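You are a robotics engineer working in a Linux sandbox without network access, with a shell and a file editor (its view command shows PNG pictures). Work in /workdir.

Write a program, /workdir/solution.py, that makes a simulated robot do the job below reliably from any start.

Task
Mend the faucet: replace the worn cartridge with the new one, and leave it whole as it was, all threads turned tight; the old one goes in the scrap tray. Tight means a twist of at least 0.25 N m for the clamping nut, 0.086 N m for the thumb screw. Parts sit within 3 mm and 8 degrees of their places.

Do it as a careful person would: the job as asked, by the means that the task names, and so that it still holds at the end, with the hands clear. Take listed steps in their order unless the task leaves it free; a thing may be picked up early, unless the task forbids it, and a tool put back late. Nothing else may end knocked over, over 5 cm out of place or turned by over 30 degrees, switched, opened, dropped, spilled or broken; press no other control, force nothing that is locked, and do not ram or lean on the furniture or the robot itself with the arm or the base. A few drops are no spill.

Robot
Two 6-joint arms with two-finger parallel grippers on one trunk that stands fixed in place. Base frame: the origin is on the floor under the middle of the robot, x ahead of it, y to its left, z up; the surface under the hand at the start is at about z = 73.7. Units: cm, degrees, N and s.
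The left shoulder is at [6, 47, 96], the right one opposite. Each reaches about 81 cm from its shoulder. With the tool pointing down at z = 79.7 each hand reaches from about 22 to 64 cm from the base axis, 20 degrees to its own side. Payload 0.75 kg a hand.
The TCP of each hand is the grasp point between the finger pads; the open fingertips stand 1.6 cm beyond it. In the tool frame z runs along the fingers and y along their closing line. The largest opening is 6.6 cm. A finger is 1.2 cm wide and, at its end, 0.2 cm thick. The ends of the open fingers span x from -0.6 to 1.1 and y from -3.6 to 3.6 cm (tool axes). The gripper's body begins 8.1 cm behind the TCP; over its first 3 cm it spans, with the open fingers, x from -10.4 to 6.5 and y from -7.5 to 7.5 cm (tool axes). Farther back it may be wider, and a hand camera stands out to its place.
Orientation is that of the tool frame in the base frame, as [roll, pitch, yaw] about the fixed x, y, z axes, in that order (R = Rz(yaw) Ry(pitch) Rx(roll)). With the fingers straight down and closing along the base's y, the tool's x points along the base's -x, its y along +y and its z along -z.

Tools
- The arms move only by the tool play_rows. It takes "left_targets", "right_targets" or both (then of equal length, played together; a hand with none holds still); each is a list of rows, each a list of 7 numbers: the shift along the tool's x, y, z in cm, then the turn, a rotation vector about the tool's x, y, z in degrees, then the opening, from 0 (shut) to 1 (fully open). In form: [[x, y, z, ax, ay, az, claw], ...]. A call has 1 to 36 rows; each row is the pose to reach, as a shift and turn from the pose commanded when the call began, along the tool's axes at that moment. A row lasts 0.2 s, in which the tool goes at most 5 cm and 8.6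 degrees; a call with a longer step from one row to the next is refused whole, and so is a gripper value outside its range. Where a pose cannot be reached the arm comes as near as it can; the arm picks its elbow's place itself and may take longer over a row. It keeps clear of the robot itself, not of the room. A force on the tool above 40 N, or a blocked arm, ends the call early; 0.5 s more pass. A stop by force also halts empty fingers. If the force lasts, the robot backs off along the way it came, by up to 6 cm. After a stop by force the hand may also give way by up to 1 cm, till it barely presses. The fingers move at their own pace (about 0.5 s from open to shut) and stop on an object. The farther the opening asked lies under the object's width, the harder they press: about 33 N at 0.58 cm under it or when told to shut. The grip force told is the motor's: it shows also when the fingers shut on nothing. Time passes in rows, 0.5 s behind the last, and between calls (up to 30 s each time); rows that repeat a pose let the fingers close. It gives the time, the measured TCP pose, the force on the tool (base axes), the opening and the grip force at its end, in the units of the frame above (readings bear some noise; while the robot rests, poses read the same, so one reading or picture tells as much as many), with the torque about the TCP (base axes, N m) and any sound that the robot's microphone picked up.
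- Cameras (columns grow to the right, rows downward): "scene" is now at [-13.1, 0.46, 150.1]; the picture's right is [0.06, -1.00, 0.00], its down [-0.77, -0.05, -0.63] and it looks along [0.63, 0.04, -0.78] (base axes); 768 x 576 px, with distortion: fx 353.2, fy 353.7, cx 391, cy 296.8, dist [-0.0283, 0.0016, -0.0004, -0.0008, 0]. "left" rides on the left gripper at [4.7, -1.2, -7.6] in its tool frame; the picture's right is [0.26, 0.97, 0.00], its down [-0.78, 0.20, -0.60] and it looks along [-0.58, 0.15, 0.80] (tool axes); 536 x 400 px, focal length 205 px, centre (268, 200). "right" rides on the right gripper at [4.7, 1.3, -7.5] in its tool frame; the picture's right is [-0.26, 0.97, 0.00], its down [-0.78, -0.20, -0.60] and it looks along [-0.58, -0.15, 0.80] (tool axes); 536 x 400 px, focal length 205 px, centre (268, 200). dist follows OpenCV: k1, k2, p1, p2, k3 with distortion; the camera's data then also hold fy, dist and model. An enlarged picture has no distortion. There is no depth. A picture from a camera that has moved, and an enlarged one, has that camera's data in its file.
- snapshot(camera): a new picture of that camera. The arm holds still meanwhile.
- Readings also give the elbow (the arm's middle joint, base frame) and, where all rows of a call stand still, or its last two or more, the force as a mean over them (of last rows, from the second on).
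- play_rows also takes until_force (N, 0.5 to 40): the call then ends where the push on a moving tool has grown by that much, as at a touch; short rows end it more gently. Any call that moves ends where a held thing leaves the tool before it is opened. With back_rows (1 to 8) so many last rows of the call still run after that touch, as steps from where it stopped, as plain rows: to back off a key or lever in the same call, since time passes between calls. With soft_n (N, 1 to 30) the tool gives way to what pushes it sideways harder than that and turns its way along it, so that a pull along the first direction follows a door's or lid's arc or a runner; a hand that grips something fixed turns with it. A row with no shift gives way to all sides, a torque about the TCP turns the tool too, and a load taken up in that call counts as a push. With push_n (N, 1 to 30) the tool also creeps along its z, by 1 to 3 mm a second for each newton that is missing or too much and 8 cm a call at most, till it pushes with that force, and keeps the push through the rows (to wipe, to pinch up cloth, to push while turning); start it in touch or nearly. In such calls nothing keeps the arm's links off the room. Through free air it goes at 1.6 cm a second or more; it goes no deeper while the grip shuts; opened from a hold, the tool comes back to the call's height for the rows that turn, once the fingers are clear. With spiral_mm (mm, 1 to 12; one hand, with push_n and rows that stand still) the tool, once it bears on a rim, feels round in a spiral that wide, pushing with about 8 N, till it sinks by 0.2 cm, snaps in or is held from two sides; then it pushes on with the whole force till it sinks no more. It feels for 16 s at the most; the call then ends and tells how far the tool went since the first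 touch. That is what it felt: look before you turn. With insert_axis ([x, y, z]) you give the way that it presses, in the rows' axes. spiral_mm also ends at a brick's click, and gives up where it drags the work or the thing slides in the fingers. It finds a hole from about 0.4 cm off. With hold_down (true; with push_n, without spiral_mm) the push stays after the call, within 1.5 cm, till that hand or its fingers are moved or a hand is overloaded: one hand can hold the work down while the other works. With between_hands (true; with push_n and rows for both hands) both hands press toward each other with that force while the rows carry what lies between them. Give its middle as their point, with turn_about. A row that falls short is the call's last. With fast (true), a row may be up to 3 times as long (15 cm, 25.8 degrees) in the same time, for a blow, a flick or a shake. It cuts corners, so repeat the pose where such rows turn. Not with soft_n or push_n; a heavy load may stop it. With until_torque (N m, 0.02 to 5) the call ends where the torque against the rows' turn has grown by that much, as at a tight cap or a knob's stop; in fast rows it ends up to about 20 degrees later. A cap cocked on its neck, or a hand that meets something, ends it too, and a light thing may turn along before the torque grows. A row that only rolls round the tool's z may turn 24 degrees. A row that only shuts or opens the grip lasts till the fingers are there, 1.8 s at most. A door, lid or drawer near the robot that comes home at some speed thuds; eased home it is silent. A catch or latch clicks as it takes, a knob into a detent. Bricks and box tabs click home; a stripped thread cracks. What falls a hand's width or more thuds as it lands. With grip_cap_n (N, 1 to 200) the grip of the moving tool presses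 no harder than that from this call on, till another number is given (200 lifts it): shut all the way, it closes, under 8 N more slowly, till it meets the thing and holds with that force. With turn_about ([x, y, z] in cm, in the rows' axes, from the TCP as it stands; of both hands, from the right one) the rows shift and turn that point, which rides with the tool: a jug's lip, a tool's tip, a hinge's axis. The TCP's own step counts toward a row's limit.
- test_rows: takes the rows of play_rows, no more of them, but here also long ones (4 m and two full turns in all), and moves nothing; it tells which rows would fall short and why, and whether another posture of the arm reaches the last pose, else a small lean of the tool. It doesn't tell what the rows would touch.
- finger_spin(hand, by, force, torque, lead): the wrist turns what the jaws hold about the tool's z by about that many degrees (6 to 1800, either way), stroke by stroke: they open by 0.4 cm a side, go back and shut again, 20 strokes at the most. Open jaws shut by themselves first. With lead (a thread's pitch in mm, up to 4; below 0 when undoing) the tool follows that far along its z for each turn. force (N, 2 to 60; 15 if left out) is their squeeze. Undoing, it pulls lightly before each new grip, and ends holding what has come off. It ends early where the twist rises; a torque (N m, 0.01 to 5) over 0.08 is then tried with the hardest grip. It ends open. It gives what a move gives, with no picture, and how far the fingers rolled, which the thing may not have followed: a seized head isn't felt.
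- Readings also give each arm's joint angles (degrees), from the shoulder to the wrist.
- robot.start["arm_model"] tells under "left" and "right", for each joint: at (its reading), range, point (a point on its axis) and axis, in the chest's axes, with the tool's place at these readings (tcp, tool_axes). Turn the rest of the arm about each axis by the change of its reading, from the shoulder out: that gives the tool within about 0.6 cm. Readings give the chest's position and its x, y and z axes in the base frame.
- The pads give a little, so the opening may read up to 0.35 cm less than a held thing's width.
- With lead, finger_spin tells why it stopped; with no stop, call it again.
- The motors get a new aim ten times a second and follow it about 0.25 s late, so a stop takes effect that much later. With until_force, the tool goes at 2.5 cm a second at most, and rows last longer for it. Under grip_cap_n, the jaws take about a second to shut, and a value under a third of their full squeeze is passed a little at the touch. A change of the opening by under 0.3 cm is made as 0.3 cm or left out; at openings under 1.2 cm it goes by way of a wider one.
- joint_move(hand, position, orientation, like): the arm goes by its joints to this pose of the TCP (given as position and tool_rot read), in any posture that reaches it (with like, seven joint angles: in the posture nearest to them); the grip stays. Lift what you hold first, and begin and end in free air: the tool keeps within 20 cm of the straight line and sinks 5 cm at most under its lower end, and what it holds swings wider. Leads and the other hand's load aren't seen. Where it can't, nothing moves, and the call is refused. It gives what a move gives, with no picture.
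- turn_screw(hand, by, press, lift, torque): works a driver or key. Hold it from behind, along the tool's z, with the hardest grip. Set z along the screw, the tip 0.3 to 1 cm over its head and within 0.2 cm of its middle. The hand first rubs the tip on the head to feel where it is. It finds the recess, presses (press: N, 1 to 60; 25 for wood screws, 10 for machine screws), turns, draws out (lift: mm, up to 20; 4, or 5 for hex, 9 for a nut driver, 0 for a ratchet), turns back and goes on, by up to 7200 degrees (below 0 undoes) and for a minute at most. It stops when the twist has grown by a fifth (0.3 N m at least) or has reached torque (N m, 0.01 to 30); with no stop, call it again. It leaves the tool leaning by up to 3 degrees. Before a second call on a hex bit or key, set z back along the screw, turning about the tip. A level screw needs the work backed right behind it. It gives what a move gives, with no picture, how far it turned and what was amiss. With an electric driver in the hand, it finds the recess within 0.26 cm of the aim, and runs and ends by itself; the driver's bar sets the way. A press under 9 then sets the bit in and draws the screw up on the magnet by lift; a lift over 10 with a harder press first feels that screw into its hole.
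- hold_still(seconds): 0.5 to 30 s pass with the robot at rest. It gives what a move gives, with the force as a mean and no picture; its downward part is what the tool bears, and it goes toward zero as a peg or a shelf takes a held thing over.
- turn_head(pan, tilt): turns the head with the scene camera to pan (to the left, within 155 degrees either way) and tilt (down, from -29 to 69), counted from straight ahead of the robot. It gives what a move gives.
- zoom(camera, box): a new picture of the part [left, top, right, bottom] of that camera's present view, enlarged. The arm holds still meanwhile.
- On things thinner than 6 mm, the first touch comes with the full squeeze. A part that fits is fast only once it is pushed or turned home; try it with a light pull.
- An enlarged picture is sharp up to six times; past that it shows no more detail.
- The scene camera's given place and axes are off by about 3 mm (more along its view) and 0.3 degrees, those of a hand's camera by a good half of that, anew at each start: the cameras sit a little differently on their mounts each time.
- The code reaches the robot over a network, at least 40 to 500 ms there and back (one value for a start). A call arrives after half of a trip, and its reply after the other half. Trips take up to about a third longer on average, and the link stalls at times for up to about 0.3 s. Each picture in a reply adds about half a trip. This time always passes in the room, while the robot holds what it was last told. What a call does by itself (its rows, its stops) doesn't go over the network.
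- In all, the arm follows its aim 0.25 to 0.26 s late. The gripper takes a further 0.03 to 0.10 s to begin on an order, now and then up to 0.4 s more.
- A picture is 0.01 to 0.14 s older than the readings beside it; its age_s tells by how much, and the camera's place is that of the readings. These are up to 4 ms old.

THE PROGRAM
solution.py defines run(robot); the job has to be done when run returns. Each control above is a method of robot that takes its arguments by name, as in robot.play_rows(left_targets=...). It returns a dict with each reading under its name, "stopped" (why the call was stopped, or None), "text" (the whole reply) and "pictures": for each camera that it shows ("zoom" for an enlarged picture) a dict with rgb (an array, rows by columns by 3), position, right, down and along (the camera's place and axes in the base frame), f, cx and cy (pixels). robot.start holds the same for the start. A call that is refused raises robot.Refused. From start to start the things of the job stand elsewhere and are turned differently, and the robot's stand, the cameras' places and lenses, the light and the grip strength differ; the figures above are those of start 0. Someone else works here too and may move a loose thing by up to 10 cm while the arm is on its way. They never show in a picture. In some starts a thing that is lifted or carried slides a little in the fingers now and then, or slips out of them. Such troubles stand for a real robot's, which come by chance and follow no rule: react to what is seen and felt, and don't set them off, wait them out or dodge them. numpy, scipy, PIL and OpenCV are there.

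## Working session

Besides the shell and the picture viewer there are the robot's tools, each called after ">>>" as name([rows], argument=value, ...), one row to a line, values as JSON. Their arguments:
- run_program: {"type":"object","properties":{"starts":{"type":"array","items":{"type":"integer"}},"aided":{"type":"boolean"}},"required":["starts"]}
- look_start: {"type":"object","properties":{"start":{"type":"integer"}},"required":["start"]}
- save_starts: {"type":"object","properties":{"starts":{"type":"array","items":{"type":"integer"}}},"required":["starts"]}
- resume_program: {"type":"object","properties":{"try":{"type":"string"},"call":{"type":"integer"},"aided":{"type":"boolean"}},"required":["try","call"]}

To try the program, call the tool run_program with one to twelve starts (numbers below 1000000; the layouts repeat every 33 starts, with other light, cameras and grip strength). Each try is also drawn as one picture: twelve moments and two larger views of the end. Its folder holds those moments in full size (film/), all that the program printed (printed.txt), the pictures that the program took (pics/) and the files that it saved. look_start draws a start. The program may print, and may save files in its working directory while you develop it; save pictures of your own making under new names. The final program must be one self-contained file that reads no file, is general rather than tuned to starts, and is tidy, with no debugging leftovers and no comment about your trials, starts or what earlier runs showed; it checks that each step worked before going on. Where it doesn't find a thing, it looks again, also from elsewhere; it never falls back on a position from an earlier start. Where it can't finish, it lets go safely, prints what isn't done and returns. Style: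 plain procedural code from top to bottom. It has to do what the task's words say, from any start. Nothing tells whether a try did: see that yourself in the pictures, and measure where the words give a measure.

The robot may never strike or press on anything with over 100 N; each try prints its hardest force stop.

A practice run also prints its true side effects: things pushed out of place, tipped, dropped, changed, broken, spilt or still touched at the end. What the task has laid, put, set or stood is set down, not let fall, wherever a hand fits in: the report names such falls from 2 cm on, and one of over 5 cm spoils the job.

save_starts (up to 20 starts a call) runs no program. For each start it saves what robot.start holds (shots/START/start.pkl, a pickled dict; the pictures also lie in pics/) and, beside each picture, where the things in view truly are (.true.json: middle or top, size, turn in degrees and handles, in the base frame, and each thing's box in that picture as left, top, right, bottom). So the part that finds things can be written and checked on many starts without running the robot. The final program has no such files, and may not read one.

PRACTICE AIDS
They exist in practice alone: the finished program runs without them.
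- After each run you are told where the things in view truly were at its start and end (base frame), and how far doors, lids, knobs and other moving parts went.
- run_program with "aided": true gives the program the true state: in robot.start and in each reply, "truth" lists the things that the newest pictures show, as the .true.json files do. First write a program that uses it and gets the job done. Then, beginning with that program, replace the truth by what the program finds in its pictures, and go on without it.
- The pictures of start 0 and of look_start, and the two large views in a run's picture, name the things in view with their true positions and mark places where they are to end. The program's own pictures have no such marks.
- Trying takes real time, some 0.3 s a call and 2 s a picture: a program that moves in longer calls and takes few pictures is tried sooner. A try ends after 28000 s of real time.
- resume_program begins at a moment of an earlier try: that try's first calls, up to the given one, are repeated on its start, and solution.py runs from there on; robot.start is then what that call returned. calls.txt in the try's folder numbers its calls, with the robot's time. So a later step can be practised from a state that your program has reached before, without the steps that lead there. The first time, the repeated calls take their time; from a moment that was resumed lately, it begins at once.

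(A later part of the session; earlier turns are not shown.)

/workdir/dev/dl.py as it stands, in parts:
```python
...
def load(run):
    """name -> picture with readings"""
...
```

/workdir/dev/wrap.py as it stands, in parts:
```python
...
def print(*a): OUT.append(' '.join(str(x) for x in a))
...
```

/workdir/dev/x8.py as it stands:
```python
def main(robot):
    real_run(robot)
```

>>> run_program(starts=[341,342,343,344,345,346,347,348,349,350,351])

```text
start 341: the program ran to its end; ended at 942 s after 537 calls; force stops 0; side effects: none; picture: runs/072_start341/film.png
truly, at the start (base frame, cm): new cartridge middle [43.6, -4.9, 78.1], turned 54.0 degrees; faucet lever middle [37.2, 12.5, 93.6], turned -89.0 degrees; dome shroud middle [40.5, 12.6, 90.0], turned -89.0 degrees; thumb screw middle [40.5, 12.6, 94.6], turned -89.0 degrees; scrap top [39.0, -19.4, 75.2], turned 1.0 degrees; drilled block middle [25.2, 32.4, 75.9], turned -89.0 degrees; scrap tray middle [39.0, -19.4, 76.2], turned 1.0 degrees
truly, at the end (base frame, cm): faucet lever middle [37.2, 12.5, 93.6], turned -89.0 degrees; dome shroud middle [40.5, 12.6, 90.0], turned -86.0 degrees; thumb screw middle [40.5, 12.6, 94.6], turned 153.0 degrees; worn cartridge middle [39.7, -19.7, 78.5], turned 179.0 degrees; scrap top [39.0, -19.4, 75.2], turned 1.0 degrees; drilled block middle [25.2, 32.4, 75.9], turned -89.0 degrees; scrap tray middle [39.0, -19.4, 76.2], turned 1.0 degrees
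truly, parts that move: dehumidifier switch turns from 0 (shut) to 50 (open) degrees: -0 at the start, -0 to -0 on the way, -0 at the end
The faucet is mended, and the worn cartridge is in the scrap tray.

start 342: the program ran to its end; ended at 863 s after 510 calls; force stops 0; side effects: none; picture: runs/072_start342/film.png
truly, at the start (base frame, cm): new cartridge middle [47.5, -0.9, 77.1], turned -134.0 degrees; faucet lever middle [44.9, 19.4, 92.6], turned -92.0 degrees; dome shroud middle [48.2, 19.3, 89.0], turned -92.0 degrees; thumb screw middle [48.2, 19.3, 93.5], turned -92.0 degrees; scrap top [45.2, -12.6, 74.2], turned -2.0 degrees; scrap tray middle [45.2, -12.6, 75.2], turned -2.0 degrees; drilled block middle [33.8, 39.8, 74.9], turned -92.0 degrees
truly, at the end (base frame, cm): faucet lever middle [44.8, 19.4, 92.6], turned -92.0 degrees; dome shroud middle [48.2, 19.3, 89.0], turned -92.0 degrees; thumb screw middle [48.2, 19.3, 93.5], turned 134.0 degrees; worn cartridge middle [45.5, -13.0, 77.5], turned -135.0 degrees; scrap top [45.2, -12.6, 74.2], turned -2.0 degrees; drilled block middle [33.8, 39.8, 74.9], turned -92.0 degrees
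truly, parts that move: dehumidifier switch turns from 0 (shut) to 50 (open) degrees: -0 at the start, -0 to -0 on the way, -0 at the end
The faucet is mended, and the worn cartridge is in the scrap tray.

start 343: the program ran to its end; ended at 1089 s after 559 calls; force stops 0; side effects: none; picture: runs/072_start343/film.png
truly, at the start (base frame, cm): new cartridge middle [36.1, 0.1, 77.6], turned -124.0 degrees; faucet lever middle [34.6, 13.5, 93.1], turned -94.0 degrees; dome shroud middle [37.9, 13.3, 89.5], turned -94.0 degrees; thumb screw middle [37.9, 13.3, 94.0], turned -94.0 degrees; scrap top [33.8, -18.5, 74.7], turned -4.0 degrees; drilled block middle [24.2, 34.2, 75.4], turned -94.0 degrees; scrap tray middle [33.8, -18.5, 75.7], turned -4.0 degrees; leaflet middle [63.7, -3.2, 87.6], turned -88.0 degrees
truly, at the end (base frame, cm): faucet lever middle [34.5, 13.5, 93.1], turned -94.0 degrees; dome shroud middle [37.9, 13.3, 89.5], turned -89.0 degrees; thumb screw middle [37.9, 13.3, 94.0], turned -13.0 degrees; worn cartridge middle [34.6, -18.6, 78.0], turned -76.0 degrees; scrap top [33.8, -18.5, 74.7], turned -4.0 degrees; drilled block middle [24.2, 34.2, 75.4], turned -94.0 degrees
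truly, parts that move: dehumidifier switch turns from 0 (shut) to 50 (open) degrees: -0 at the start, -0 to -0 on the way, -0 at the end
Trying again: the screw slipped out of the fingers
The faucet is mended, and the worn cartridge is in the scrap tray.

start 344: the program ran to its end; ended at 994 s after 589 calls; force stops 0; side effects: none; picture: runs/072_start344/film.png
truly, at the start (base frame, cm): new cartridge middle [31.8, 7.9, 76.8], turned 157.0 degrees; faucet lever middle [45.6, 18.2, 92.2], turned -100.0 degrees; dome shroud middle [48.9, 17.7, 88.6], turned -100.0 degrees; thumb screw middle [48.9, 17.7, 93.2], turned -100.0 degrees; scrap top [46.6, -3.3, 73.9], turned 142.0 degrees; drilled block middle [37.7, 40.0, 74.6], turned -100.0 degrees; scrap tray middle [46.6, -3.3, 74.9], turned 142.0 degrees
truly, at the end (base frame, cm): faucet lever middle [45.6, 18.3, 92.2], turned -100.0 degrees; dome shroud middle [48.9, 17.7, 88.6], turned -99.0 degrees; thumb screw middle [48.9, 17.7, 93.2], turned -37.0 degrees; worn cartridge middle [46.9, -3.7, 77.2], turned -149.0 degrees; scrap top [46.6, -3.3, 73.9], turned 142.0 degrees; drilled block middle [37.7, 40.0, 74.6], turned -100.0 degrees; dehumidifier switch middle [45.3, -43.7, 72.7], turned to -0.0 degrees (shut 0.0, open 50.0); humidity dial middle [41.8, -66.4, 72.5], turned to 0.0 degrees (shut 0.0, open 180.0)
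truly, parts that move: dehumidifier switch turns from 0 (shut) to 50 (open) degrees: -0 at the start, -0 to -0 on the way, -0 at the end; humidity dial turns from 0 (shut) to 180 (open) degrees: 0 at the start, 0 to 0 on the way, 0 at the end
The faucet is mended, and the worn cartridge is in the scrap tray.

start 345: the program ran to its end; ended at 886 s after 537 calls; force stops 0; side effects: none; picture: runs/072_start345/film.png
truly, at the start (base frame, cm): new cartridge middle [47.4, 0.0, 77.9], turned -23.0 degrees; faucet lever middle [38.8, 13.6, 93.4], turned -76.0 degrees; dome shroud middle [42.0, 14.4, 89.8], turned -76.0 degrees; thumb screw middle [42.0, 14.4, 94.3], turned -76.0 degrees; scrap top [43.8, -14.2, 75.0], turned 72.0 degrees; scrap tray middle [43.8, -14.2, 76.0], turned 72.0 degrees; drilled block middle [22.6, 30.1, 75.7], turned -76.0 degrees
truly, at the end (base frame, cm): faucet lever middle [38.7, 13.7, 93.4], turned -77.0 degrees; dome shroud middle [42.0, 14.4, 89.8], turned -72.0 degrees; thumb screw middle [42.0, 14.4, 94.3], turned -172.0 degrees; worn cartridge middle [44.0, -14.3, 78.3], turned -135.0 degrees; scrap top [43.8, -14.2, 75.0], turned 72.0 degrees; drilled block middle [22.6, 30.1, 75.7], turned -76.0 degrees
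truly, parts that move: dehumidifier switch turns from 0 (shut) to 50 (open) degrees: -0 at the start, -0 to -0 on the way, -0 at the end
The faucet is mended, and the worn cartridge is in the scrap tray.

start 346: the program ran to its end; ended at 856 s after 528 calls; force stops 0; side effects: none; picture: runs/072_start346/film.png
truly, at the start (base frame, cm): new cartridge middle [31.7, 16.3, 78.0], turned 18.0 degrees; faucet lever middle [42.5, 16.4, 93.5], turned -101.0 degrees; dome shroud middle [45.8, 15.7, 89.9], turned -101.0 degrees; thumb screw middle [45.8, 15.7, 94.4], turned -101.0 degrees; scrap top [46.5, -4.7, 75.1], turned -77.0 degrees; drilled block middle [34.9, 38.3, 75.8], turned -101.0 degrees; dehumidifier switch middle [41.2, -45.6, 73.9], turned to -0.0 degrees (shut 0.0, open 50.0)
truly, at the end (base frame, cm): faucet lever middle [42.5, 16.4, 93.5], turned -102.0 degrees; dome shroud middle [45.8, 15.7, 89.9], turned -97.0 degrees; thumb screw middle [45.8, 15.7, 94.4], turned -23.0 degrees; worn cartridge middle [46.8, -5.6, 78.4], turned -134.0 degrees; scrap top [46.5, -4.7, 75.1], turned -77.0 degrees; drilled block middle [34.9, 38.3, 75.8], turned -101.0 degrees; dehumidifier switch middle [41.2, -45.6, 73.9], turned to -0.0 degrees (shut 0.0, open 50.0); humidity dial middle [37.3, -68.2, 73.7], turned to 0.0 degrees (shut 0.0, open 180.0)
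truly, parts that move: dehumidifier switch turns from 0 (shut) to 50 (open) degrees: -0 at the start, -0 to -0 on the way, -0 at the end; humidity dial turns from 0 (shut) to 180 (open) degrees: 0 at the start, 0 to 0 on the way, 0 at the end
The faucet is mended, and the worn cartridge is in the scrap tray.

start 347: the program ran to its end; ended at 1091 s after 547 calls; force stops 0; side effects: none; picture: runs/072_start347/film.png
truly, at the start (base frame, cm): new cartridge middle [29.7, 4.7, 77.4], turned 178.0 degrees; faucet lever middle [40.3, 14.1, 92.9], turned -90.0 degrees; dome shroud middle [43.7, 14.1, 89.3], turned -90.0 degrees; thumb screw middle [43.7, 14.1, 93.8], turned -90.0 degrees; scrap top [41.5, -17.9, 74.5], turned 0.0 degrees; drilled block middle [28.8, 34.2, 75.2], turned -90.0 degrees; scrap tray middle [41.5, -17.9, 75.5], turned 0.0 degrees; leaflet middle [63.2, -9.6, 87.4], turned -96.0 degrees
truly, at the end (base frame, cm): faucet lever middle [40.3, 14.0, 92.9], turned -89.0 degrees; dome shroud middle [43.7, 14.1, 89.3], turned -85.0 degrees; thumb screw middle [43.7, 14.1, 93.8], turned 132.0 degrees; worn cartridge middle [42.4, -17.7, 77.8], turned 179.0 degrees; scrap top [41.5, -17.9, 74.5], turned 0.0 degrees; drilled block middle [28.8, 34.2, 75.2], turned -90.0 degrees
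truly, parts that move: dehumidifier switch turns from 0 (shut) to 50 (open) degrees: -0 at the start, -0 to -0 on the way, -0 at the end
The faucet is mended, and the worn cartridge is in the scrap tray.

start 348: the program ran to its end; ended at 1061 s after 534 calls; force stops 0; side effects: none; picture: runs/072_start348/film.png
truly, at the start (base frame, cm): new cartridge middle [27.0, 10.7, 76.8], turned -34.0 degrees; faucet lever middle [38.2, 19.5, 92.2], turned -93.0 degrees; dome shroud middle [41.5, 19.4, 88.7], turned -92.0 degrees; thumb screw middle [41.5, 19.4, 93.2], turned -92.0 degrees; scrap top [32.7, -9.5, 73.9], turned -171.0 degrees; dehumidifier switch middle [46.3, -41.9, 72.7], turned to -0.0 degrees (shut 0.0, open 50.0); humidity dial middle [45.9, -64.9, 72.5], turned to 0.0 degrees (shut 0.0, open 180.0); drilled block middle [27.4, 40.0, 74.6], turned -92.0 degrees
truly, at the end (base frame, cm): faucet lever middle [38.2, 19.5, 92.2], turned -93.0 degrees; dome shroud middle [41.5, 19.4, 88.7], turned -68.0 degrees; thumb screw middle [41.5, 19.4, 93.2], turned -26.0 degrees; worn cartridge middle [32.8, -8.8, 77.2], turned -104.0 degrees; scrap top [32.7, -9.5, 73.9], turned -171.0 degrees; drilled block middle [27.4, 40.0, 74.6], turned -92.0 degrees; dehumidifier switch middle [46.3, -41.9, 72.7], turned to -0.0 degrees (shut 0.0, open 50.0); humidity dial middle [45.9, -64.9, 72.5], turned to 0.0 degrees (shut 0.0, open 180.0)
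truly, parts that move: dehumidifier switch turns from 0 (shut) to 50 (open) degrees: -0 at the start, -0 to -0 on the way, -0 at the end; humidity dial turns from 0 (shut) to 180 (open) degrees: 0 at the start, 0 to 0 on the way, 0 at the end
Trying again: the dome is no longer where it was
The faucet is mended, and the worn cartridge is in the scrap tray.

start 349: the program ran to its end; ended at 1264 s after 614 calls; force stops 0; side effects: none; picture: runs/072_start349/film.png
truly, at the start (base frame, cm): new cartridge middle [37.9, -11.1, 77.4], turned -177.0 degrees; faucet lever middle [40.5, 5.0, 92.9], turned -85.0 degrees; dome shroud middle [43.9, 5.3, 89.3], turned -85.0 degrees; thumb screw middle [43.9, 5.3, 93.9], turned -85.0 degrees; scrap top [44.8, -26.7, 74.5], turned 5.0 degrees; drilled block middle [27.1, 23.9, 75.2], turned -85.0 degrees; scrap tray middle [44.8, -26.7, 75.5], turned 5.0 degrees
truly, at the end (base frame, cm): faucet lever middle [40.6, 4.6, 92.9], turned -78.0 degrees; dome shroud middle [43.9, 5.3, 89.3], turned -58.0 degrees; thumb screw middle [43.9, 5.3, 93.9], turned 160.0 degrees; worn cartridge middle [44.9, -26.5, 77.8], turned -92.0 degrees; scrap top [44.8, -26.7, 74.5], turned 5.0 degrees; drilled block middle [27.1, 23.9, 75.2], turned -85.0 degrees; scrap tray middle [44.8, -26.7, 75.5], turned 5.0 degrees
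truly, parts that move: dehumidifier switch turns from 0 (shut) to 50 (open) degrees: -0 at the start, -0 to -0 on the way, -0 at the end
Trying again: the dome is no longer where it was
The faucet is mended, and the worn cartridge is in the scrap tray.

start 350: the program ran to its end; ended at 947 s after 505 calls; force stops 0; side effects: none; picture: runs/072_start350/film.png
truly, at the start (base frame, cm): new cartridge middle [54.0, 12.5, 77.4], turned -110.0 degrees; faucet lever middle [40.0, 25.5, 92.8], turned -90.0 degrees; dome shroud middle [43.4, 25.5, 89.3], turned -90.0 degrees; thumb screw middle [43.4, 25.5, 93.8], turned -90.0 degrees; scrap top [38.7, -2.9, 74.5], turned 111.0 degrees; drilled block middle [28.3, 45.5, 75.2], turned -90.0 degrees
truly, at the end (base frame, cm): faucet lever middle [40.0, 25.4, 92.8], turned -88.0 degrees; dome shroud middle [43.4, 25.5, 89.3], turned -85.0 degrees; thumb screw middle [43.4, 25.5, 93.8], turned -6.0 degrees; worn cartridge middle [38.4, -3.1, 77.8], turned -164.0 degrees; scrap top [38.7, -2.9, 74.5], turned 111.0 degrees; drilled block middle [28.3, 45.5, 75.2], turned -90.0 degrees; dehumidifier switch middle [51.0, -35.5, 73.3], turned to -0.0 degrees (shut 0.0, open 50.0); humidity dial middle [51.6, -58.4, 73.1], turned to 0.0 degrees (shut 0.0, open 180.0)
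truly, parts that move: dehumidifier switch turns from 0 (shut) to 50 (open) degrees: -0 at the start, -0 to -0 on the way, -0 at the end; humidity dial turns from 0 (shut) to 180 (open) degrees: 0 at the start, 0 to 0 on the way, 0 at the end
The faucet is mended, and the worn cartridge is in the scrap tray.

start 351: the program ran to its end; ended at 919 s after 557 calls; force stops 0; side effects: none; picture: runs/072_start351/film.png
truly, at the start (base frame, cm): new cartridge middle [25.8, -5.5, 77.7], turned 114.0 degrees; faucet lever middle [39.2, 7.1, 93.1], turned -87.0 degrees; dome shroud middle [42.5, 7.2, 89.5], turned -87.0 degrees; thumb screw middle [42.5, 7.2, 94.1], turned -87.0 degrees; scrap top [44.0, -11.7, 74.8], turned 31.0 degrees; drilled block middle [26.6, 26.5, 75.5], turned -87.0 degrees; scrap tray middle [44.0, -11.7, 75.8], turned 31.0 degrees
truly, at the end (base frame, cm): faucet lever middle [39.2, 7.1, 93.1], turned -89.0 degrees; dome shroud middle [42.5, 7.2, 89.5], turned -80.0 degrees; thumb screw middle [42.5, 7.2, 94.1], turned -2.0 degrees; worn cartridge middle [44.6, -12.0, 78.1], turned -47.0 degrees; scrap top [44.0, -11.7, 74.8], turned 31.0 degrees; drilled block middle [26.6, 26.5, 75.5], turned -87.0 degrees
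truly, parts that move: dehumidifier switch turns from 0 (shut) to 50 (open) degrees: -0 at the start, -0 to -0 on the way, -0 at the end
The faucet is mended, and the worn cartridge is in the scrap tray.
```

View /workdir/runs/072_start349/film.png

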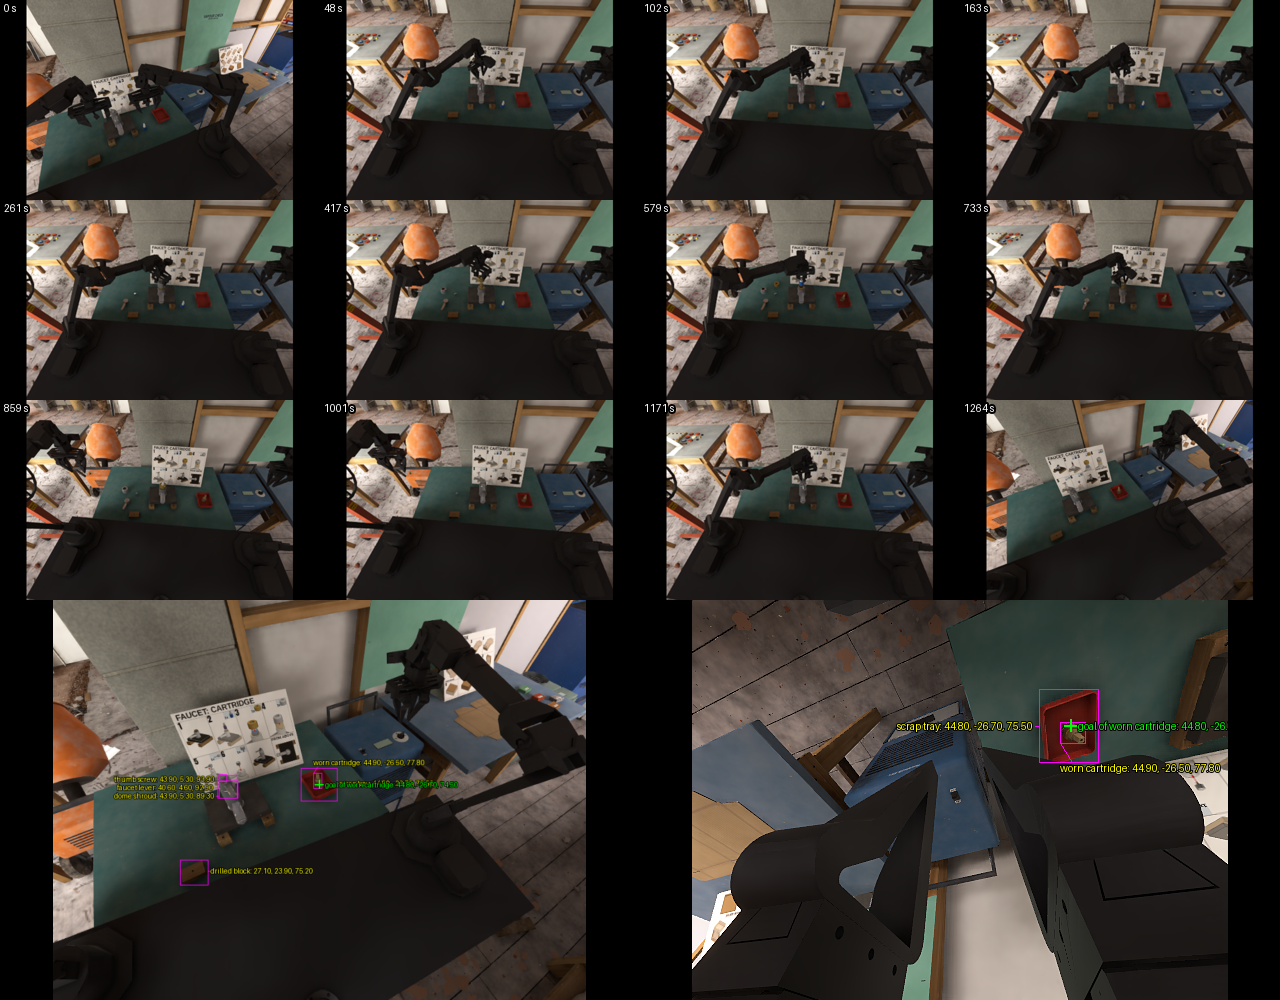

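```bash
cd /workdir && ls runs/072_start349 runs/072_start349/pics | head -120 | tr '\n' ' '; echo; cut -c1-130 runs/072_start349/calls.txt | grep -v play_rows | tail -70
```

```text
runs/072_start349: calls.txt film film.png pics printed.txt solution.py  runs/072_start349/pics: 000_left.json 000_left.png 000_right.json 000_right.png 000_scene.json 000_scene.png 005_scene.json 005_scene.png 006_zoom.json 006_zoom.png 007_zoom.json 007_zoom.png 010_scene.json 010_scene.png 011_zoom.json 011_zoom.png 013_scene.json 013_scene.png 014_zoom.json 014_zoom.png 015_zoom.json 015_zoom.png 018_left.json 018_left.png 020_left.json 020_left.png 023_left.json 023_left.png 026_left.json 026_left.png 091_left.json 091_left.png 100_zoom.json 100_zoom.png 103_zoom.json 103_zoom.png 114_left.json 114_left.png 129_zoom.json 129_zoom.png 131_zoom.json 131_zoom.png 143_left.json 143_left.png 155_zoom.json 155_zoom.png 157_zoom.json 157_zoom.png 168_left.json 168_left.png 215_left.json 215_left.png 225_zoom.json 225_zoom.png 227_zoom.json 227_zoom.png 238_left.json 238_left.png 256_zoom.json 256_zoom.png 258_zoom.json 258_zoom.png 269_right.json 269_right.png 271_right.json 271_right.png 273_right.json 273_right.png 276_zoom.json 276_zoom.png 280_zoom.json 280_zoom.png 285_zoom.json 285_zoom.png 287_zoom.json 287_zoom.png 288_right.json 288_right.png 301_zoom.json 301_zoom.png 306_zoom.json 306_zoom.png 314_zoom.json 314_zoom.png 317_zoom.json 317_zoom.png 340_scene.json 340_scene.png 341_zoom.json 341_zoom.png 342_zoom.json 342_zoom.png 345_zoom.json 345_zoom.png 349_zoom.json 349_zoom.png 356_zoom.json 356_zoom.png 358_zoom.json 358_zoom.png 377_scene.json 377_scene.png 378_zoom.json 378_zoom.png 379_zoom.json 379_zoom.png 382_left.json 382_left.png 450_scene.json 450_scene.png 451_zoom.json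 
395 846.8 s hold_still
400 858.8 s turn_head
401 859.1 s snapshot
402 859.5 s zoom
403 859.9 s zoom
406 867.4 s zoom
408 874.3 s turn_head
409 874.6 s snapshot
410 875.0 s zoom
411 875.5 s zoom
414 882.9 s zoom
418 887.8 s zoom
423 894.4 s zoom
425 901.4 s zoom
444 949.4 s turn_head
445 949.7 s snapshot
446 950.0 s zoom
447 950.5 s zoom
450 958.1 s zoom
454 963.1 s zoom
459 969.7 s zoom
461 977.0 s zoom
473 1001.8 s turn_head
474 1002.1 s snapshot
475 1002.5 s zoom
476 1002.9 s zoom
479 1013.5 s zoom
483 1018.6 s zoom
488 1025.1 s zoom
490 1032.4 s zoom
491 1033.0 s zoom
497 1041.0 s zoom
502 1053.2 s turn_head
503 1053.5 s snapshot
504 1053.8 s zoom
505 1054.2 s zoom
508 1063.6 s snapshot
565 1201.7 s hold_still
566 1203.0 s hold_still
569 1206.7 s hold_still
570 1208.0 s hold_still
572 1210.4 s hold_still
573 1211.7 s hold_still
575 1214.1 s hold_still
576 1215.4 s hold_still
578 1217.8 s hold_still
579 1219.1 s hold_still
581 1221.5 s hold_still
582 1222.8 s hold_still
584 1225.2 s hold_still
585 1226.5 s hold_still
587 1228.9 s hold_still
588 1230.2 s hold_still
590 1232.6 s hold_still
591 1233.9 s hold_still
593 1236.3 s hold_still
594 1237.6 s hold_still
596 1240.0 s hold_still
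597 1241.3 s hold_still
599 1243.7 s hold_still
600 1245.0 s hold_still
602 1247.4 s hold_still
603 1248.7 s hold_still
608 1260.6 s turn_head
609 1260.9 s snapshot
610 1261.3 s zoom
611 1262.9 s turn_head
612 1263.1 s snapshot
613 1263.5 s zoom
614 1264.1 s zoom
```

```bash
cd /workdir && cat src/e_look.py && grep -n "def seat_error" -A40 src/*.py | cut -d- -f3- | head -70; cat dev/x24.py dev/x25.py dev/mk.py
```

```text
# ---------------------------------------------------------------- looking with a hand's camera

ERROR_SIZES = np.array([1, 0.7, 0.7, 3, 3, 2, 0.4, 0.4, 0.4, 0.2, 0.2, 0.15, 0.2, 0.2, 0.2])


def hand_picture(arm):
    return arm.robot.snapshot(camera=arm.side)["pictures"][arm.side]


def seen_from(arm, pose):
    return inverse(tool_pose(arm) @ arm.camera) @ pose


def finger_cover(arm):
    return finger_shape(arm.width), inverse(arm.camera)


def hand_covers(arm):
    return [finger_cover(arm)] + ([(SHAPE[arm.held], inverse(arm.camera) @ arm.hold)] if arm.held else [])


def sight(job, arm):
    """Tell from the faucet in the hand's picture where the hand truly is, and correct the arm's errors by that."""
    picture, covers = hand_picture(arm), hand_covers(arm)
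    doubt = (-4, 0, 4) if len(arm.sightings) < 2 else (0,)
    guesses = [seen_from(arm, turned(job.faucet, [x, y, z], tool_pose(arm)[:3, 3])) for x in doubt for y in doubt for z in doubt]
    pose, support = search(picture, faucet_shape(job.mounted), guesses, 20, [1, 1, 1, 5, 5, 5], covers, (0, 0, 15))
    if support < 0.52:
        print("   sight failed %.2f" % support)  # dev
        return
    arm.sightings.append((arm.angles, pose @ frame(UP * 17)))

    def misses(errors):
        camera, result = frame(errors[9:12], turn(errors[12:])) @ arm.mount, [errors / ERROR_SIZES / 2]
        for angles, seen in arm.sightings:
            gap = inverse(raised(job.faucet, 17)) @ true_pose(arm, angles, errors) @ camera @ seen
            result.append(np.r_[gap[:3, 3] / 0.08, turn_of(gap) / 0.4] * 15 / length(seen[:3, 3]))
        return np.hstack(result)

    before = misses(arm.errors)[-6:] * [.08, .08, .08, .4, .4, .4]  # dev
    arm.errors = least_squares(misses, arm.errors, loss="soft_l1", x_scale=ERROR_SIZES, max_nfev=25, ftol=1e-4).x
    arm.camera = frame(arm.errors[9:12], turn(arm.errors[12:])) @ arm.mount
    print("   sight %.2f" % support, before, misses(arm.errors)[-6:] * [.08, .08, .08, .4, .4, .4])  # dev


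def close_up(robot, camera, view, points, margin):
    """An enlarged picture of these points, given in the frame of a camera whose whole picture is like view."""
    pixels, size = project(view, points), np.array(view["rgb"].shape[1::-1])
    half = size * np.clip(((np.ptp(pixels, axis=0) + 2 * margin) / size).max(), 1 / 6, 1) / 2
    middle = np.clip((pixels.min(axis=0) + pixels.max(axis=0)) / 2, half, size - half)
    return robot.zoom(camera=camera, box=np.round(np.r_[middle - half, middle + half]).astype(int).tolist())["pictures"]["zoom"]


def hand_close_up(arm, shape, pose, margin):
    return close_up(arm.robot, arm.side, arm.view, points_of(shape, pose), margin)


def slack_in(pose, shifts, turns):
    """Slacks along and about the outer axes, taken over to the axes of this pose."""
    return np.sqrt(np.square([shifts, turns]) @ pose[:3, :3] ** 2).ravel()


def at_distances(poses, count):
    """Guesses in a camera's frame, with this many nearer and farther ones, since knurls and double rims catch a fit of the wrong size."""
    return [frame(pose[:3, 3] * 0.04 * k) @ pose for k in sorted(range(-count, count + 1), key=abs) for pose in poses]


def check_hold(job, arm):
    """Measure anew how the held part lies in the fingers; that it has swung is believed where it fits the picture clearly better."""
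    shape, known, best = SHAPE[arm.held], arm.hold, 0.36
    pinched = apply(inverse(known), UP)
    covers = [finger_cover(arm), (faucet_shape(job.mounted), seen_from(arm, job.faucet))]
    picture = hand_close_up(arm, shape, inverse(arm.camera) @ known, 35)
    for span in (0, 12, 36):
        guesses = [inverse(arm.camera) @ turned(known, [0, a, 0], UP) for a in range(-span, span + 1, 6)]
        slack = slack_in(known, [0.3, 0.15, 0.3], [1.5, 5 if span else 1, 3])
        pose, support = search(picture, shape, at_distances(guesses, 1 if arm.held == "screw" else 0), max(2 * span, 30), slack, covers, pinched)
        if support > best + 0.04 and abs(apply(arm.camera @ pose, pinched)[1]) < 0.45:
            arm.hold, best = arm.camera @ pose, support
        if span and best > 0.4:
            break
    print("   hold %s %.2f" % (arm.held, best), arm.hold[:3, 3], "change", (arm.hold - known)[:3, 3], turn_of(arm.hold @ inverse(known)))  # dev
    keep(picture, shape, inverse(arm.camera) @ arm.hold, covers, "hold %.2f" % best)  # dev
    if tilt_of(inverse(known) @ arm.hold) > 12:
        raise Mishap(f"the {arm.held} has swung round in the fingers")


def aim_at_hole(job, arm, target):
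    """The screw's target, shifted to the hole in the lever, which droops while it is loose; from the side, the hand's camera sees it.

    The aim is a little short, because a leaning hand slides forward when it bears down.
    """
    tool, shape, hole = tool_pose(arm), SHAPE["lever"], UP * (SEAT["screw"] - SEAT["lever"])
    lever = seen_from(arm, raised(job.faucet, SEAT["lever"]) @ turned(np.eye(4), [0, -3, 0], UP * 0.55))
    if inverse(lever)[2, 3] < 10:
        picture = hand_close_up(arm, shape[:1], lever, 30)
        pose, support = search(picture, shape, [lever], 40, [0.5, 0.5, 0.5, 3, 3, 3], hand_covers(arm), hole)
        keep(picture, shape, pose, hand_covers(arm), "hole %.2f" % support)  # dev
        print("   hole %.2f" % support, (tool @ arm.camera)[:3, :3] @ (apply(pose, hole) - apply(lever, hole)), turn_of(inverse(lever) @ pose))  # dev
        if support > 0.45 and length(apply(pose, hole) - apply(lever, hole)) < 0.8:
            lever = pose
    return frame(apply(tool @ arm.camera @ lever, hole) - target[:3, 3] - tool[:3, 2] * [0.12, 0.12, 0]) @ target


def tidied(name, pose):
    """A loose part's pose as seen, with its axis made plumb if it is nearly so; a round part that lies gets its y axis level."""
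    if tilt_of(pose) < 7:
        return tilted(pose, 0, TIP[name] + 1)
    if name not in ROUND:
        return pose
    return tilted(pose, 180) if tilt_of(pose) > 168 else pose @ upright(0, np.degrees(np.arctan2(pose[2, 1], pose[2, 0])))


def look_at_loose(job, arm, name, span):
    """Measure anew where a part lies; tells whether it was seen near its known place."""
    shape, known, height = SHAPE[name], job.loose[name], TIP[name] + 1
    standing = not 1 < tilt_of(known) < 179
    rolls = (0,) if name in ROUND else (0, -10, 10) if standing else range(-45, 46, 15)
    guesses = [seen_from(arm, turned(known @ upright(0, roll), UP * yaw, apply(known, UP * height)))
               for roll in rolls for yaw in ((0,) if standing else (0, -10, 10))]
    covers = hand_covers(arm) + [(other, seen_from(arm, pose)) for other, pose in known_things(job) if pose is not known]
    picture = hand_close_up(arm, shape, guesses[0], 40)
    slack = slack_in(known, [1, 1, 0.5], [1.5, 1.5, 10] if standing else [10, 10, 10])
    doubt = 2 if job.leads else 1 if name == "screw" else 0
    pose, support = search(picture, shape, at_distances(guesses, doubt), span, slack, covers, UP * height, max(3, 3 * doubt))
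    keep(picture, shape, pose, covers, "loose %.2f" % support)  # dev
    pose = tool_pose(arm) @ arm.camera @ pose
    print("   loose %s %.2f" % (name, support), pose[:3, 3], "change", (pose - job.loose[name])[:3, 3], turn_of(pose @ inverse(job.loose[name])))  # dev
    if support > 0.35:
        job.loose[name] = tidied(name, pose)
    return support > 0.35
src/f_find.py:236:def seat_error(job, name):
    """By how much the head sees a part stand over its seat on the faucet and turned from it; None where it isn't seen there."""
    view = scene_view(job, pan_to(job.faucet[:3, 3]))
    faucet, others = inverse(view.camera) @ job.faucet, {part: height for part, height in job.mounted.items() if part != name}
    picture = close_up(job.robot, "scene", view.whole, apply(faucet, [UP * 2, UP * 23]), 10)
    covers = [(faucet_shape({**others, name: 0})[len(STAND):], faucet)]
    faucet = search(picture, STAND, [faucet], 24, [1, 1, 1, 0.3, 0.3, 0.5], covers, (0, 0, 10))[0]
    covers = [(faucet_shape(others), faucet)]
    fits = [fit(picture, SHAPE[name], faucet @ upright(UP * (SEAT[name] + height), yaw), [0.05, 0.05, 0.3, 1.5, 1.5, 4], covers, 4)
            for height in np.arange(0, 3.1, 0.2) for yaw in ((-10, -5, 0, 5, 10) if name == "lever" else (0,))]
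    fits += [fit(picture, SHAPE[name], pose @ frame(axes=turn([x, y, 0])), [0.08, 0.08, 0.3, 1.5, 1.5, 4], covers, 4)
             for pose, _ in sorted(fits, key=lambda item: -item[1])[:4] for x in (-3, 0, 3) for y in (-3, 0, 3)]
    pose, support = max(fits, key=lambda item: item[1])
    keep(picture, SHAPE[name], pose, covers, "seat %.2f" % support)  # dev
    pose = inverse(faucet) @ pose
    print("   seat", name, "%.2f" % support, pose[:3, 3] - UP * SEAT[name], turn_of(pose), np.array([f[1] for f in fits][:16])); tr(TRUE_NAME[name])  # dev
    return (pose[2, 3] - SEAT[name], yaw_of(pose)) if support > (0.46 if job.tries else 0.36) else None
def main(robot):
    global new_job
    new_job = restore
    job = restore(robot)
    STEPS[job.done + 1:] = []
    real_run(robot)
def main(robot):
    global new_job
    new_job = restore
    real_run(robot)
"""python3 dev/mk.py dev/xN.py [try call]  -> solution.py"""
import sys,glob,pickle,base64
src=''.join(open(f).read() for f in sorted(glob.glob('/workdir/src/*.py')))
src=src.replace('def run(robot):','def real_run(robot):')
src+=open('/workdir/dev/wrap.py').read()
if len(sys.argv)>2:
    c=int(sys.argv[3]); src+='BASE=%d\nSTATE=%r\n'%(c,base64.b64encode(pickle.load(open('/workdir/runs/%s/check.pkl'%sys.argv[2],'rb'))[c]))
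else: src+='BASE=0\n'
src+=open('/workdir/dev/common.py').read()+open(sys.argv[1]).read()
open('/workdir/solution.py','w').write(src)
compile(src,'s','exec')
```

```bash
cd /workdir && python3 dev/mk.py dev/x8.py && cat dev/common.py dev/wrap.py | head -150
```

```text
TRUE_NAME = {'block': 'drilled block', 'screw': 'thumb screw', 'lever': 'faucet lever', 'dome': 'dome shroud', 'nut': 'clamping nut', 'worn cartridge': 'worn cartridge', 'new cartridge': 'new cartridge'}
def true_faucet():
    d = TRUTH['dome shroud']
    return upright([*d['centre'][:2], d['foot_top_z'][0] - 13.4], d['yaw'] + 90)
def true_loose(n):
    d = TRUTH[n]
    return upright([*d['centre'][:2], d['foot_top_z'][0]], d['yaw'] + 90)

# ================= dev wrapper
import pickle, time, base64, traceback
np.set_printoptions(precision=2, suppress=True, linewidth=200)
JOB = []; LOG = []; TRACE = []; TRUTH = {}; CHECK = {}
import builtins
OUT = []
def print(*a): OUT.append(' '.join(str(x) for x in a))
def tell(*a): print(*a); builtins.print(*a)
class Logged:
    def __init__(s, robot):
        s._r = robot; s.start = robot.start; s.Refused = robot.Refused; s.last = robot.start
        for t in robot.start.get('truth') or []: TRUTH[t['name']] = t
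    def __getattr__(s, name):
        def f(**kw):
            r = getattr(s._r, name)(**kw)
            for t in r.get('truth') or []: TRUTH[t['name']] = t
            if 'left_position' in r: s.last = r
            LOG.append((name, kw, {k: v for k, v in r.items() if k != 'pictures'}, {c: {k: v for k, v in p.items() if k != 'rgb'} for c, p in r.get('pictures', {}).items()}))
            if r.get('stopped') or 'heard' in r.get('text', ''):
                print('   [%d] %s' % (len(LOG) + BASE, name), (r.get('stopped') or '')[:90], [l for l in r['text'].split('\n') if 'heard' in l])
            return r
        return f
def tr(*names):
    for n in names:
        t = TRUTH.get(n)
        if t: print('     true', n, t['centre'], t.get('yaw'), t.get('tilt'), t.get('foot_top_z'))
def show(arm, tag=''):
    r = arm.robot.last; T = tool_pose(arm)
    print('[%d]' % (len(LOG) + BASE), tag, 't', r['t'], T[:3, 3], 'z', T[:3, 2][:2] * 57.3, 'yaw %.1f' % wrap(yaw_of(T) + 180), 'F', r.get(arm.side + '_mean force', r[arm.side + '_force']), 'T', r[arm.side + '_torque'], 'w', arm.width, r[arm.side + '_grasp_force'])
FITS = []
def keep(p, shape, pose, covers, tag):
    e = outline(p, shape, pose, covers)
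    FITS.append((len(LOG), tag, project(p, apply(pose, e[:, :3])).astype(np.float32), pose))
def checkpoint(job, tag=''):
    arms = job.arms.values(); rob = job.robot
    for a in [job, *arms]: a.robot = None
    views = [a.view for a in arms]
    for a in arms: a.view = None
    CHECK[len(LOG) + BASE] = pickle.dumps(job)
    for a, v in zip(arms, views): a.view = v
    for a in [job, *arms]: a.robot = rob
    print('== checkpoint', len(LOG) + BASE, tag)
def restore(robot):
    job = pickle.loads(base64.b64decode(STATE))
    for a in [job, *job.arms.values()]: a.robot = robot
    for a in job.arms.values(): a.view = dict(rgb=np.zeros((400, 536, 3)), f=205, cx=268, cy=200)
    if not hasattr(job, 'leads'): job.leads = []; job.last_seen = dict.fromkeys(SHAPE, job.last_seen)
    return job
def run(robot):
    LOG.clear(); OUT.clear(); TRACE.clear(); TRUTH.clear(); CHECK.clear(); FITS.clear(); t0 = time.time()
    try: main(Logged(robot))
    except Exception: tell(traceback.format_exc()[-900:])
    finally:
        pickle.dump(LOG, open('log.pkl', 'wb')); pickle.dump(FITS, open('fits.pkl', 'wb')); pickle.dump(TRACE, open('trace.pkl', 'wb')); pickle.dump(CHECK, open('check.pkl', 'wb'))
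        open('dev.txt', 'w').write('\n'.join(OUT) + '\n')
        tell('calls', len(LOG), 'pictures', sum(len(l[3]) for l in LOG), 'real %.0f s' % (time.time() - t0))
```

>>> run_program(starts=[349], aided=true)

```text
start 349: the program ran to its end; ended at 1449 s after 741 calls; force stops 0; side effects: none; picture: runs/073_start349/film.png
truly, at the start (base frame, cm): new cartridge middle [37.9, -11.1, 77.4], turned -177.0 degrees; faucet lever middle [40.5, 5.0, 92.9], turned -85.0 degrees; dome shroud middle [43.9, 5.3, 89.3], turned -85.0 degrees; thumb screw middle [43.9, 5.3, 93.9], turned -85.0 degrees; scrap top [44.8, -26.7, 74.5], turned 5.0 degrees; drilled block middle [27.1, 23.9, 75.2], turned -85.0 degrees; scrap tray middle [44.8, -26.7, 75.5], turned 5.0 degrees
truly, at the end (base frame, cm): faucet lever middle [40.6, 4.5, 92.9], turned -77.0 degrees; dome shroud middle [43.9, 5.3, 89.3], turned -79.0 degrees; thumb screw middle [43.9, 5.3, 93.9], turned 163.0 degrees; worn cartridge middle [45.1, -26.4, 77.8], turned -178.0 degrees; scrap top [44.8, -26.7, 74.5], turned 5.0 degrees; drilled block middle [27.1, 23.9, 75.2], turned -85.0 degrees; scrap tray middle [44.8, -26.7, 75.5], turned 5.0 degrees
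truly, parts that move: dehumidifier switch turns from 0 (shut) to 50 (open) degrees: -0 at the start, -0 to -0 on the way, -0 at the end
[191] MISHAP the nut slipped out of the fingers
[238] MISHAP something holds the hand up
[489] MISHAP the lever slipped out of the fingers
calls 741 pictures 94 real 1281 s
```

```bash
cd /workdir && grep -n "checkpoint\|seat \|true faucet lever\|true new cart\|insert\|strokes" runs/073_start349/dev.txt | cut -c1-170
```

```text
1:== checkpoint 2 survey new cartridge
7:     true new cartridge [37.9, -11.1, 77.4] -177.0 0 [74.1, 80.7]
8:== checkpoint 13 remove screw
9:strokes screw 10 -133 27
50:== checkpoint 89 remove lever
54:     true faucet lever [40.5, 5.0, 93.4] -85.0 3 [91.5, 95.2]
56:     true faucet lever [40.6, 4.9, 96.2] -85.0 3 [94.3, 98.0]
62:     true faucet lever [38.0, 34.7, 75.7] -87.0 0 [74.1, 77.3]
63:== checkpoint 112 remove dome
76:== checkpoint 134 remove nut
77:strokes nut 10 -138 32
109:== checkpoint 191 remove nut
110:   seat nut 0.70 [-0.02 -0.02  0.53] [ 0.05 -0.17  0.  ] [0.7  0.7  0.7  0.7  0.7  0.31 0.27 0.28 0.28 0.28 0.24 0.24 0.23 0.23 0.22 0.21]
112:strokes nut 10 -133 32
129:== checkpoint 230 scrap worn cartridge
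134:== checkpoint 238 scrap worn cartridge
148:== checkpoint 259 scrap worn cartridge
164:== checkpoint 288 install new cartridge
169:     true new cartridge [37.8, -11.1, 80.4] -178.0 1 [77.1, 83.7]
178:   insert new cartridge 0 0.71
179:     true new cartridge [43.9, 5.4, 90.7] -85.0 2 [87.4, 94.1]
184:     true new cartridge [43.8, 5.4, 90.1] -82.0 2 [86.7, 93.5]
185:   seat new cartridge 0.65 [ 0.04 -0.08  0.11] [-1.67 -2.3   2.18] [0.64 0.62 0.44 0.44 0.39 0.33 0.27 0.27 0.28 0.27 0.27 0.26 0.2  0.19 0.18 0.18]
186:     true new cartridge [43.8, 5.4, 90.1] -82.0 2 [86.7, 93.5]
187:== checkpoint 328 tighten nut
200:   insert nut 0 0.39
203:   seat nut 0.63 [-0.01 -0.01  0.53] [ 0.36 -0.14  0.  ] [0.38 0.62 0.63 0.63 0.63 0.3  0.29 0.24 0.24 0.21 0.25 0.23 0.22 0.22 0.22 0.19]
205:strokes nut 10 -133 32
240:   seat nut 0.64 [-0.01 -0.02  0.08] [ 0.15 -0.28 -0.15] [0.64 0.64 0.64 0.63 0.26 0.29 0.29 0.28 0.26 0.26 0.23 0.27 0.27 0.27 0.19 0.14]
242:== checkpoint 436 install dome
257:   insert dome 0 0.12
266:   seat dome 0.65 [-0.02 -0.03  0.01] [-0.16  0.71  0.01] [0.64 0.64 0.64 0.36 0.37 0.36 0.32 0.3  0.32 0.32 0.28 0.28 0.27 0.25 0.23 0.3 ]
268:== checkpoint 477 install lever
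275:== checkpoint 489 install lever
279:     true faucet lever [37.9, 34.9, 75.7] -87.0 0 [74.1, 77.3]
284:     true faucet lever [37.7, 35.0, 78.3] -87.0 1 [76.7, 79.9]
292:   insert lever 0 0.02
293:     true faucet lever [40.6, 5.0, 92.9] -85.0 0 [91.3, 94.5]
295:     true faucet lever [40.5, 4.9, 92.7] -83.0 3 [90.9, 94.6]
296:   seat lever 0.63 [ 0.03 -0.05  0.1 ] [ 1.11 -2.68  1.99] [0.38 0.4  0.44 0.46 0.41 0.38 0.38 0.45 0.46 0.4  0.38 0.38 0.45 0.46 0.38 0.17]
297:     true faucet lever [40.5, 4.9, 92.7] -83.0 3 [90.9, 94.6]
298:== checkpoint 528 tighten screw
310:   insert screw 0 0.18
313:   seat screw 0.63 [ 0.01 -0.02  0.21] [ 0.63  0.48 -0.  ] [0.63 0.63 0.62 0.15 0.14 0.15 0.21 0.27 0.27 0.27 0.26 0.09 0.02 0.1  0.1  0.1 ]
315:strokes screw 10 -123 17
401:== checkpoint 733 check_scrap worn cartridge
```

```bash
cd /workdir && cat > dev/st4.py <<'E'
import pickle,sys,numpy as np
L=pickle.load(open('/workdir/runs/%s/log.pkl'%sys.argv[1],'rb'))
last=None
for i,(n,kw,r,p) in enumerate(L):
    T={t['name']:t for t in r.get('truth') or []}
    row=[]
    for k in sys.argv[2:]:
        t=T.get(k)
        row.append(None if not t else (tuple(np.round(t['centre'],1).tolist()),round(t['yaw']),round(t.get('tilt',0))))
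    if any(row) and row!=last: print(i+1,n,row); last=row
E
python3 dev/st4.py 073_start349 'new cartridge' | cut -c1-120 | tail -60
```

```text
1 joint_move [((37.9, -11.1, 77.4), -177, 0)]
300 play_rows [((37.9, -11.1, 77.5), -177, 1)]
301 play_rows [((37.8, -11.1, 80.4), -178, 1)]
303 play_rows [((44.1, 5.3, 93.0), -84, 2)]
304 zoom [((44.1, 5.3, 92.9), -84, 2)]
305 play_rows [((44.1, 5.4, 92.6), -84, 1)]
306 play_rows [((43.9, 5.4, 92.6), -83, 1)]
307 play_rows [((43.9, 5.3, 92.3), -84, 1)]
308 play_rows [((44.0, 5.1, 92.5), -84, 1)]
309 play_rows [((43.8, 5.4, 92.5), -84, 1)]
310 play_rows [((43.9, 5.4, 91.9), -84, 1)]
311 play_rows [((43.9, 5.5, 91.4), -84, 1)]
312 play_rows [((43.8, 5.4, 91.0), -84, 1)]
313 play_rows [((43.9, 5.4, 91.0), -84, 1)]
314 play_rows [((44.0, 5.3, 90.8), -85, 2)]
316 play_rows [((43.9, 5.4, 90.7), -85, 2)]
317 play_rows [((43.9, 5.4, 90.6), -85, 2)]
318 play_rows [((43.9, 5.4, 90.5), -83, 2)]
319 play_rows [((43.8, 5.4, 90.3), -82, 1)]
320 play_rows [((43.8, 5.4, 90.1), -82, 2)]
349 play_rows [((43.8, 5.3, 90.1), -82, 1)]
404 play_rows [((43.9, 5.3, 90.0), -83, 0)]
```

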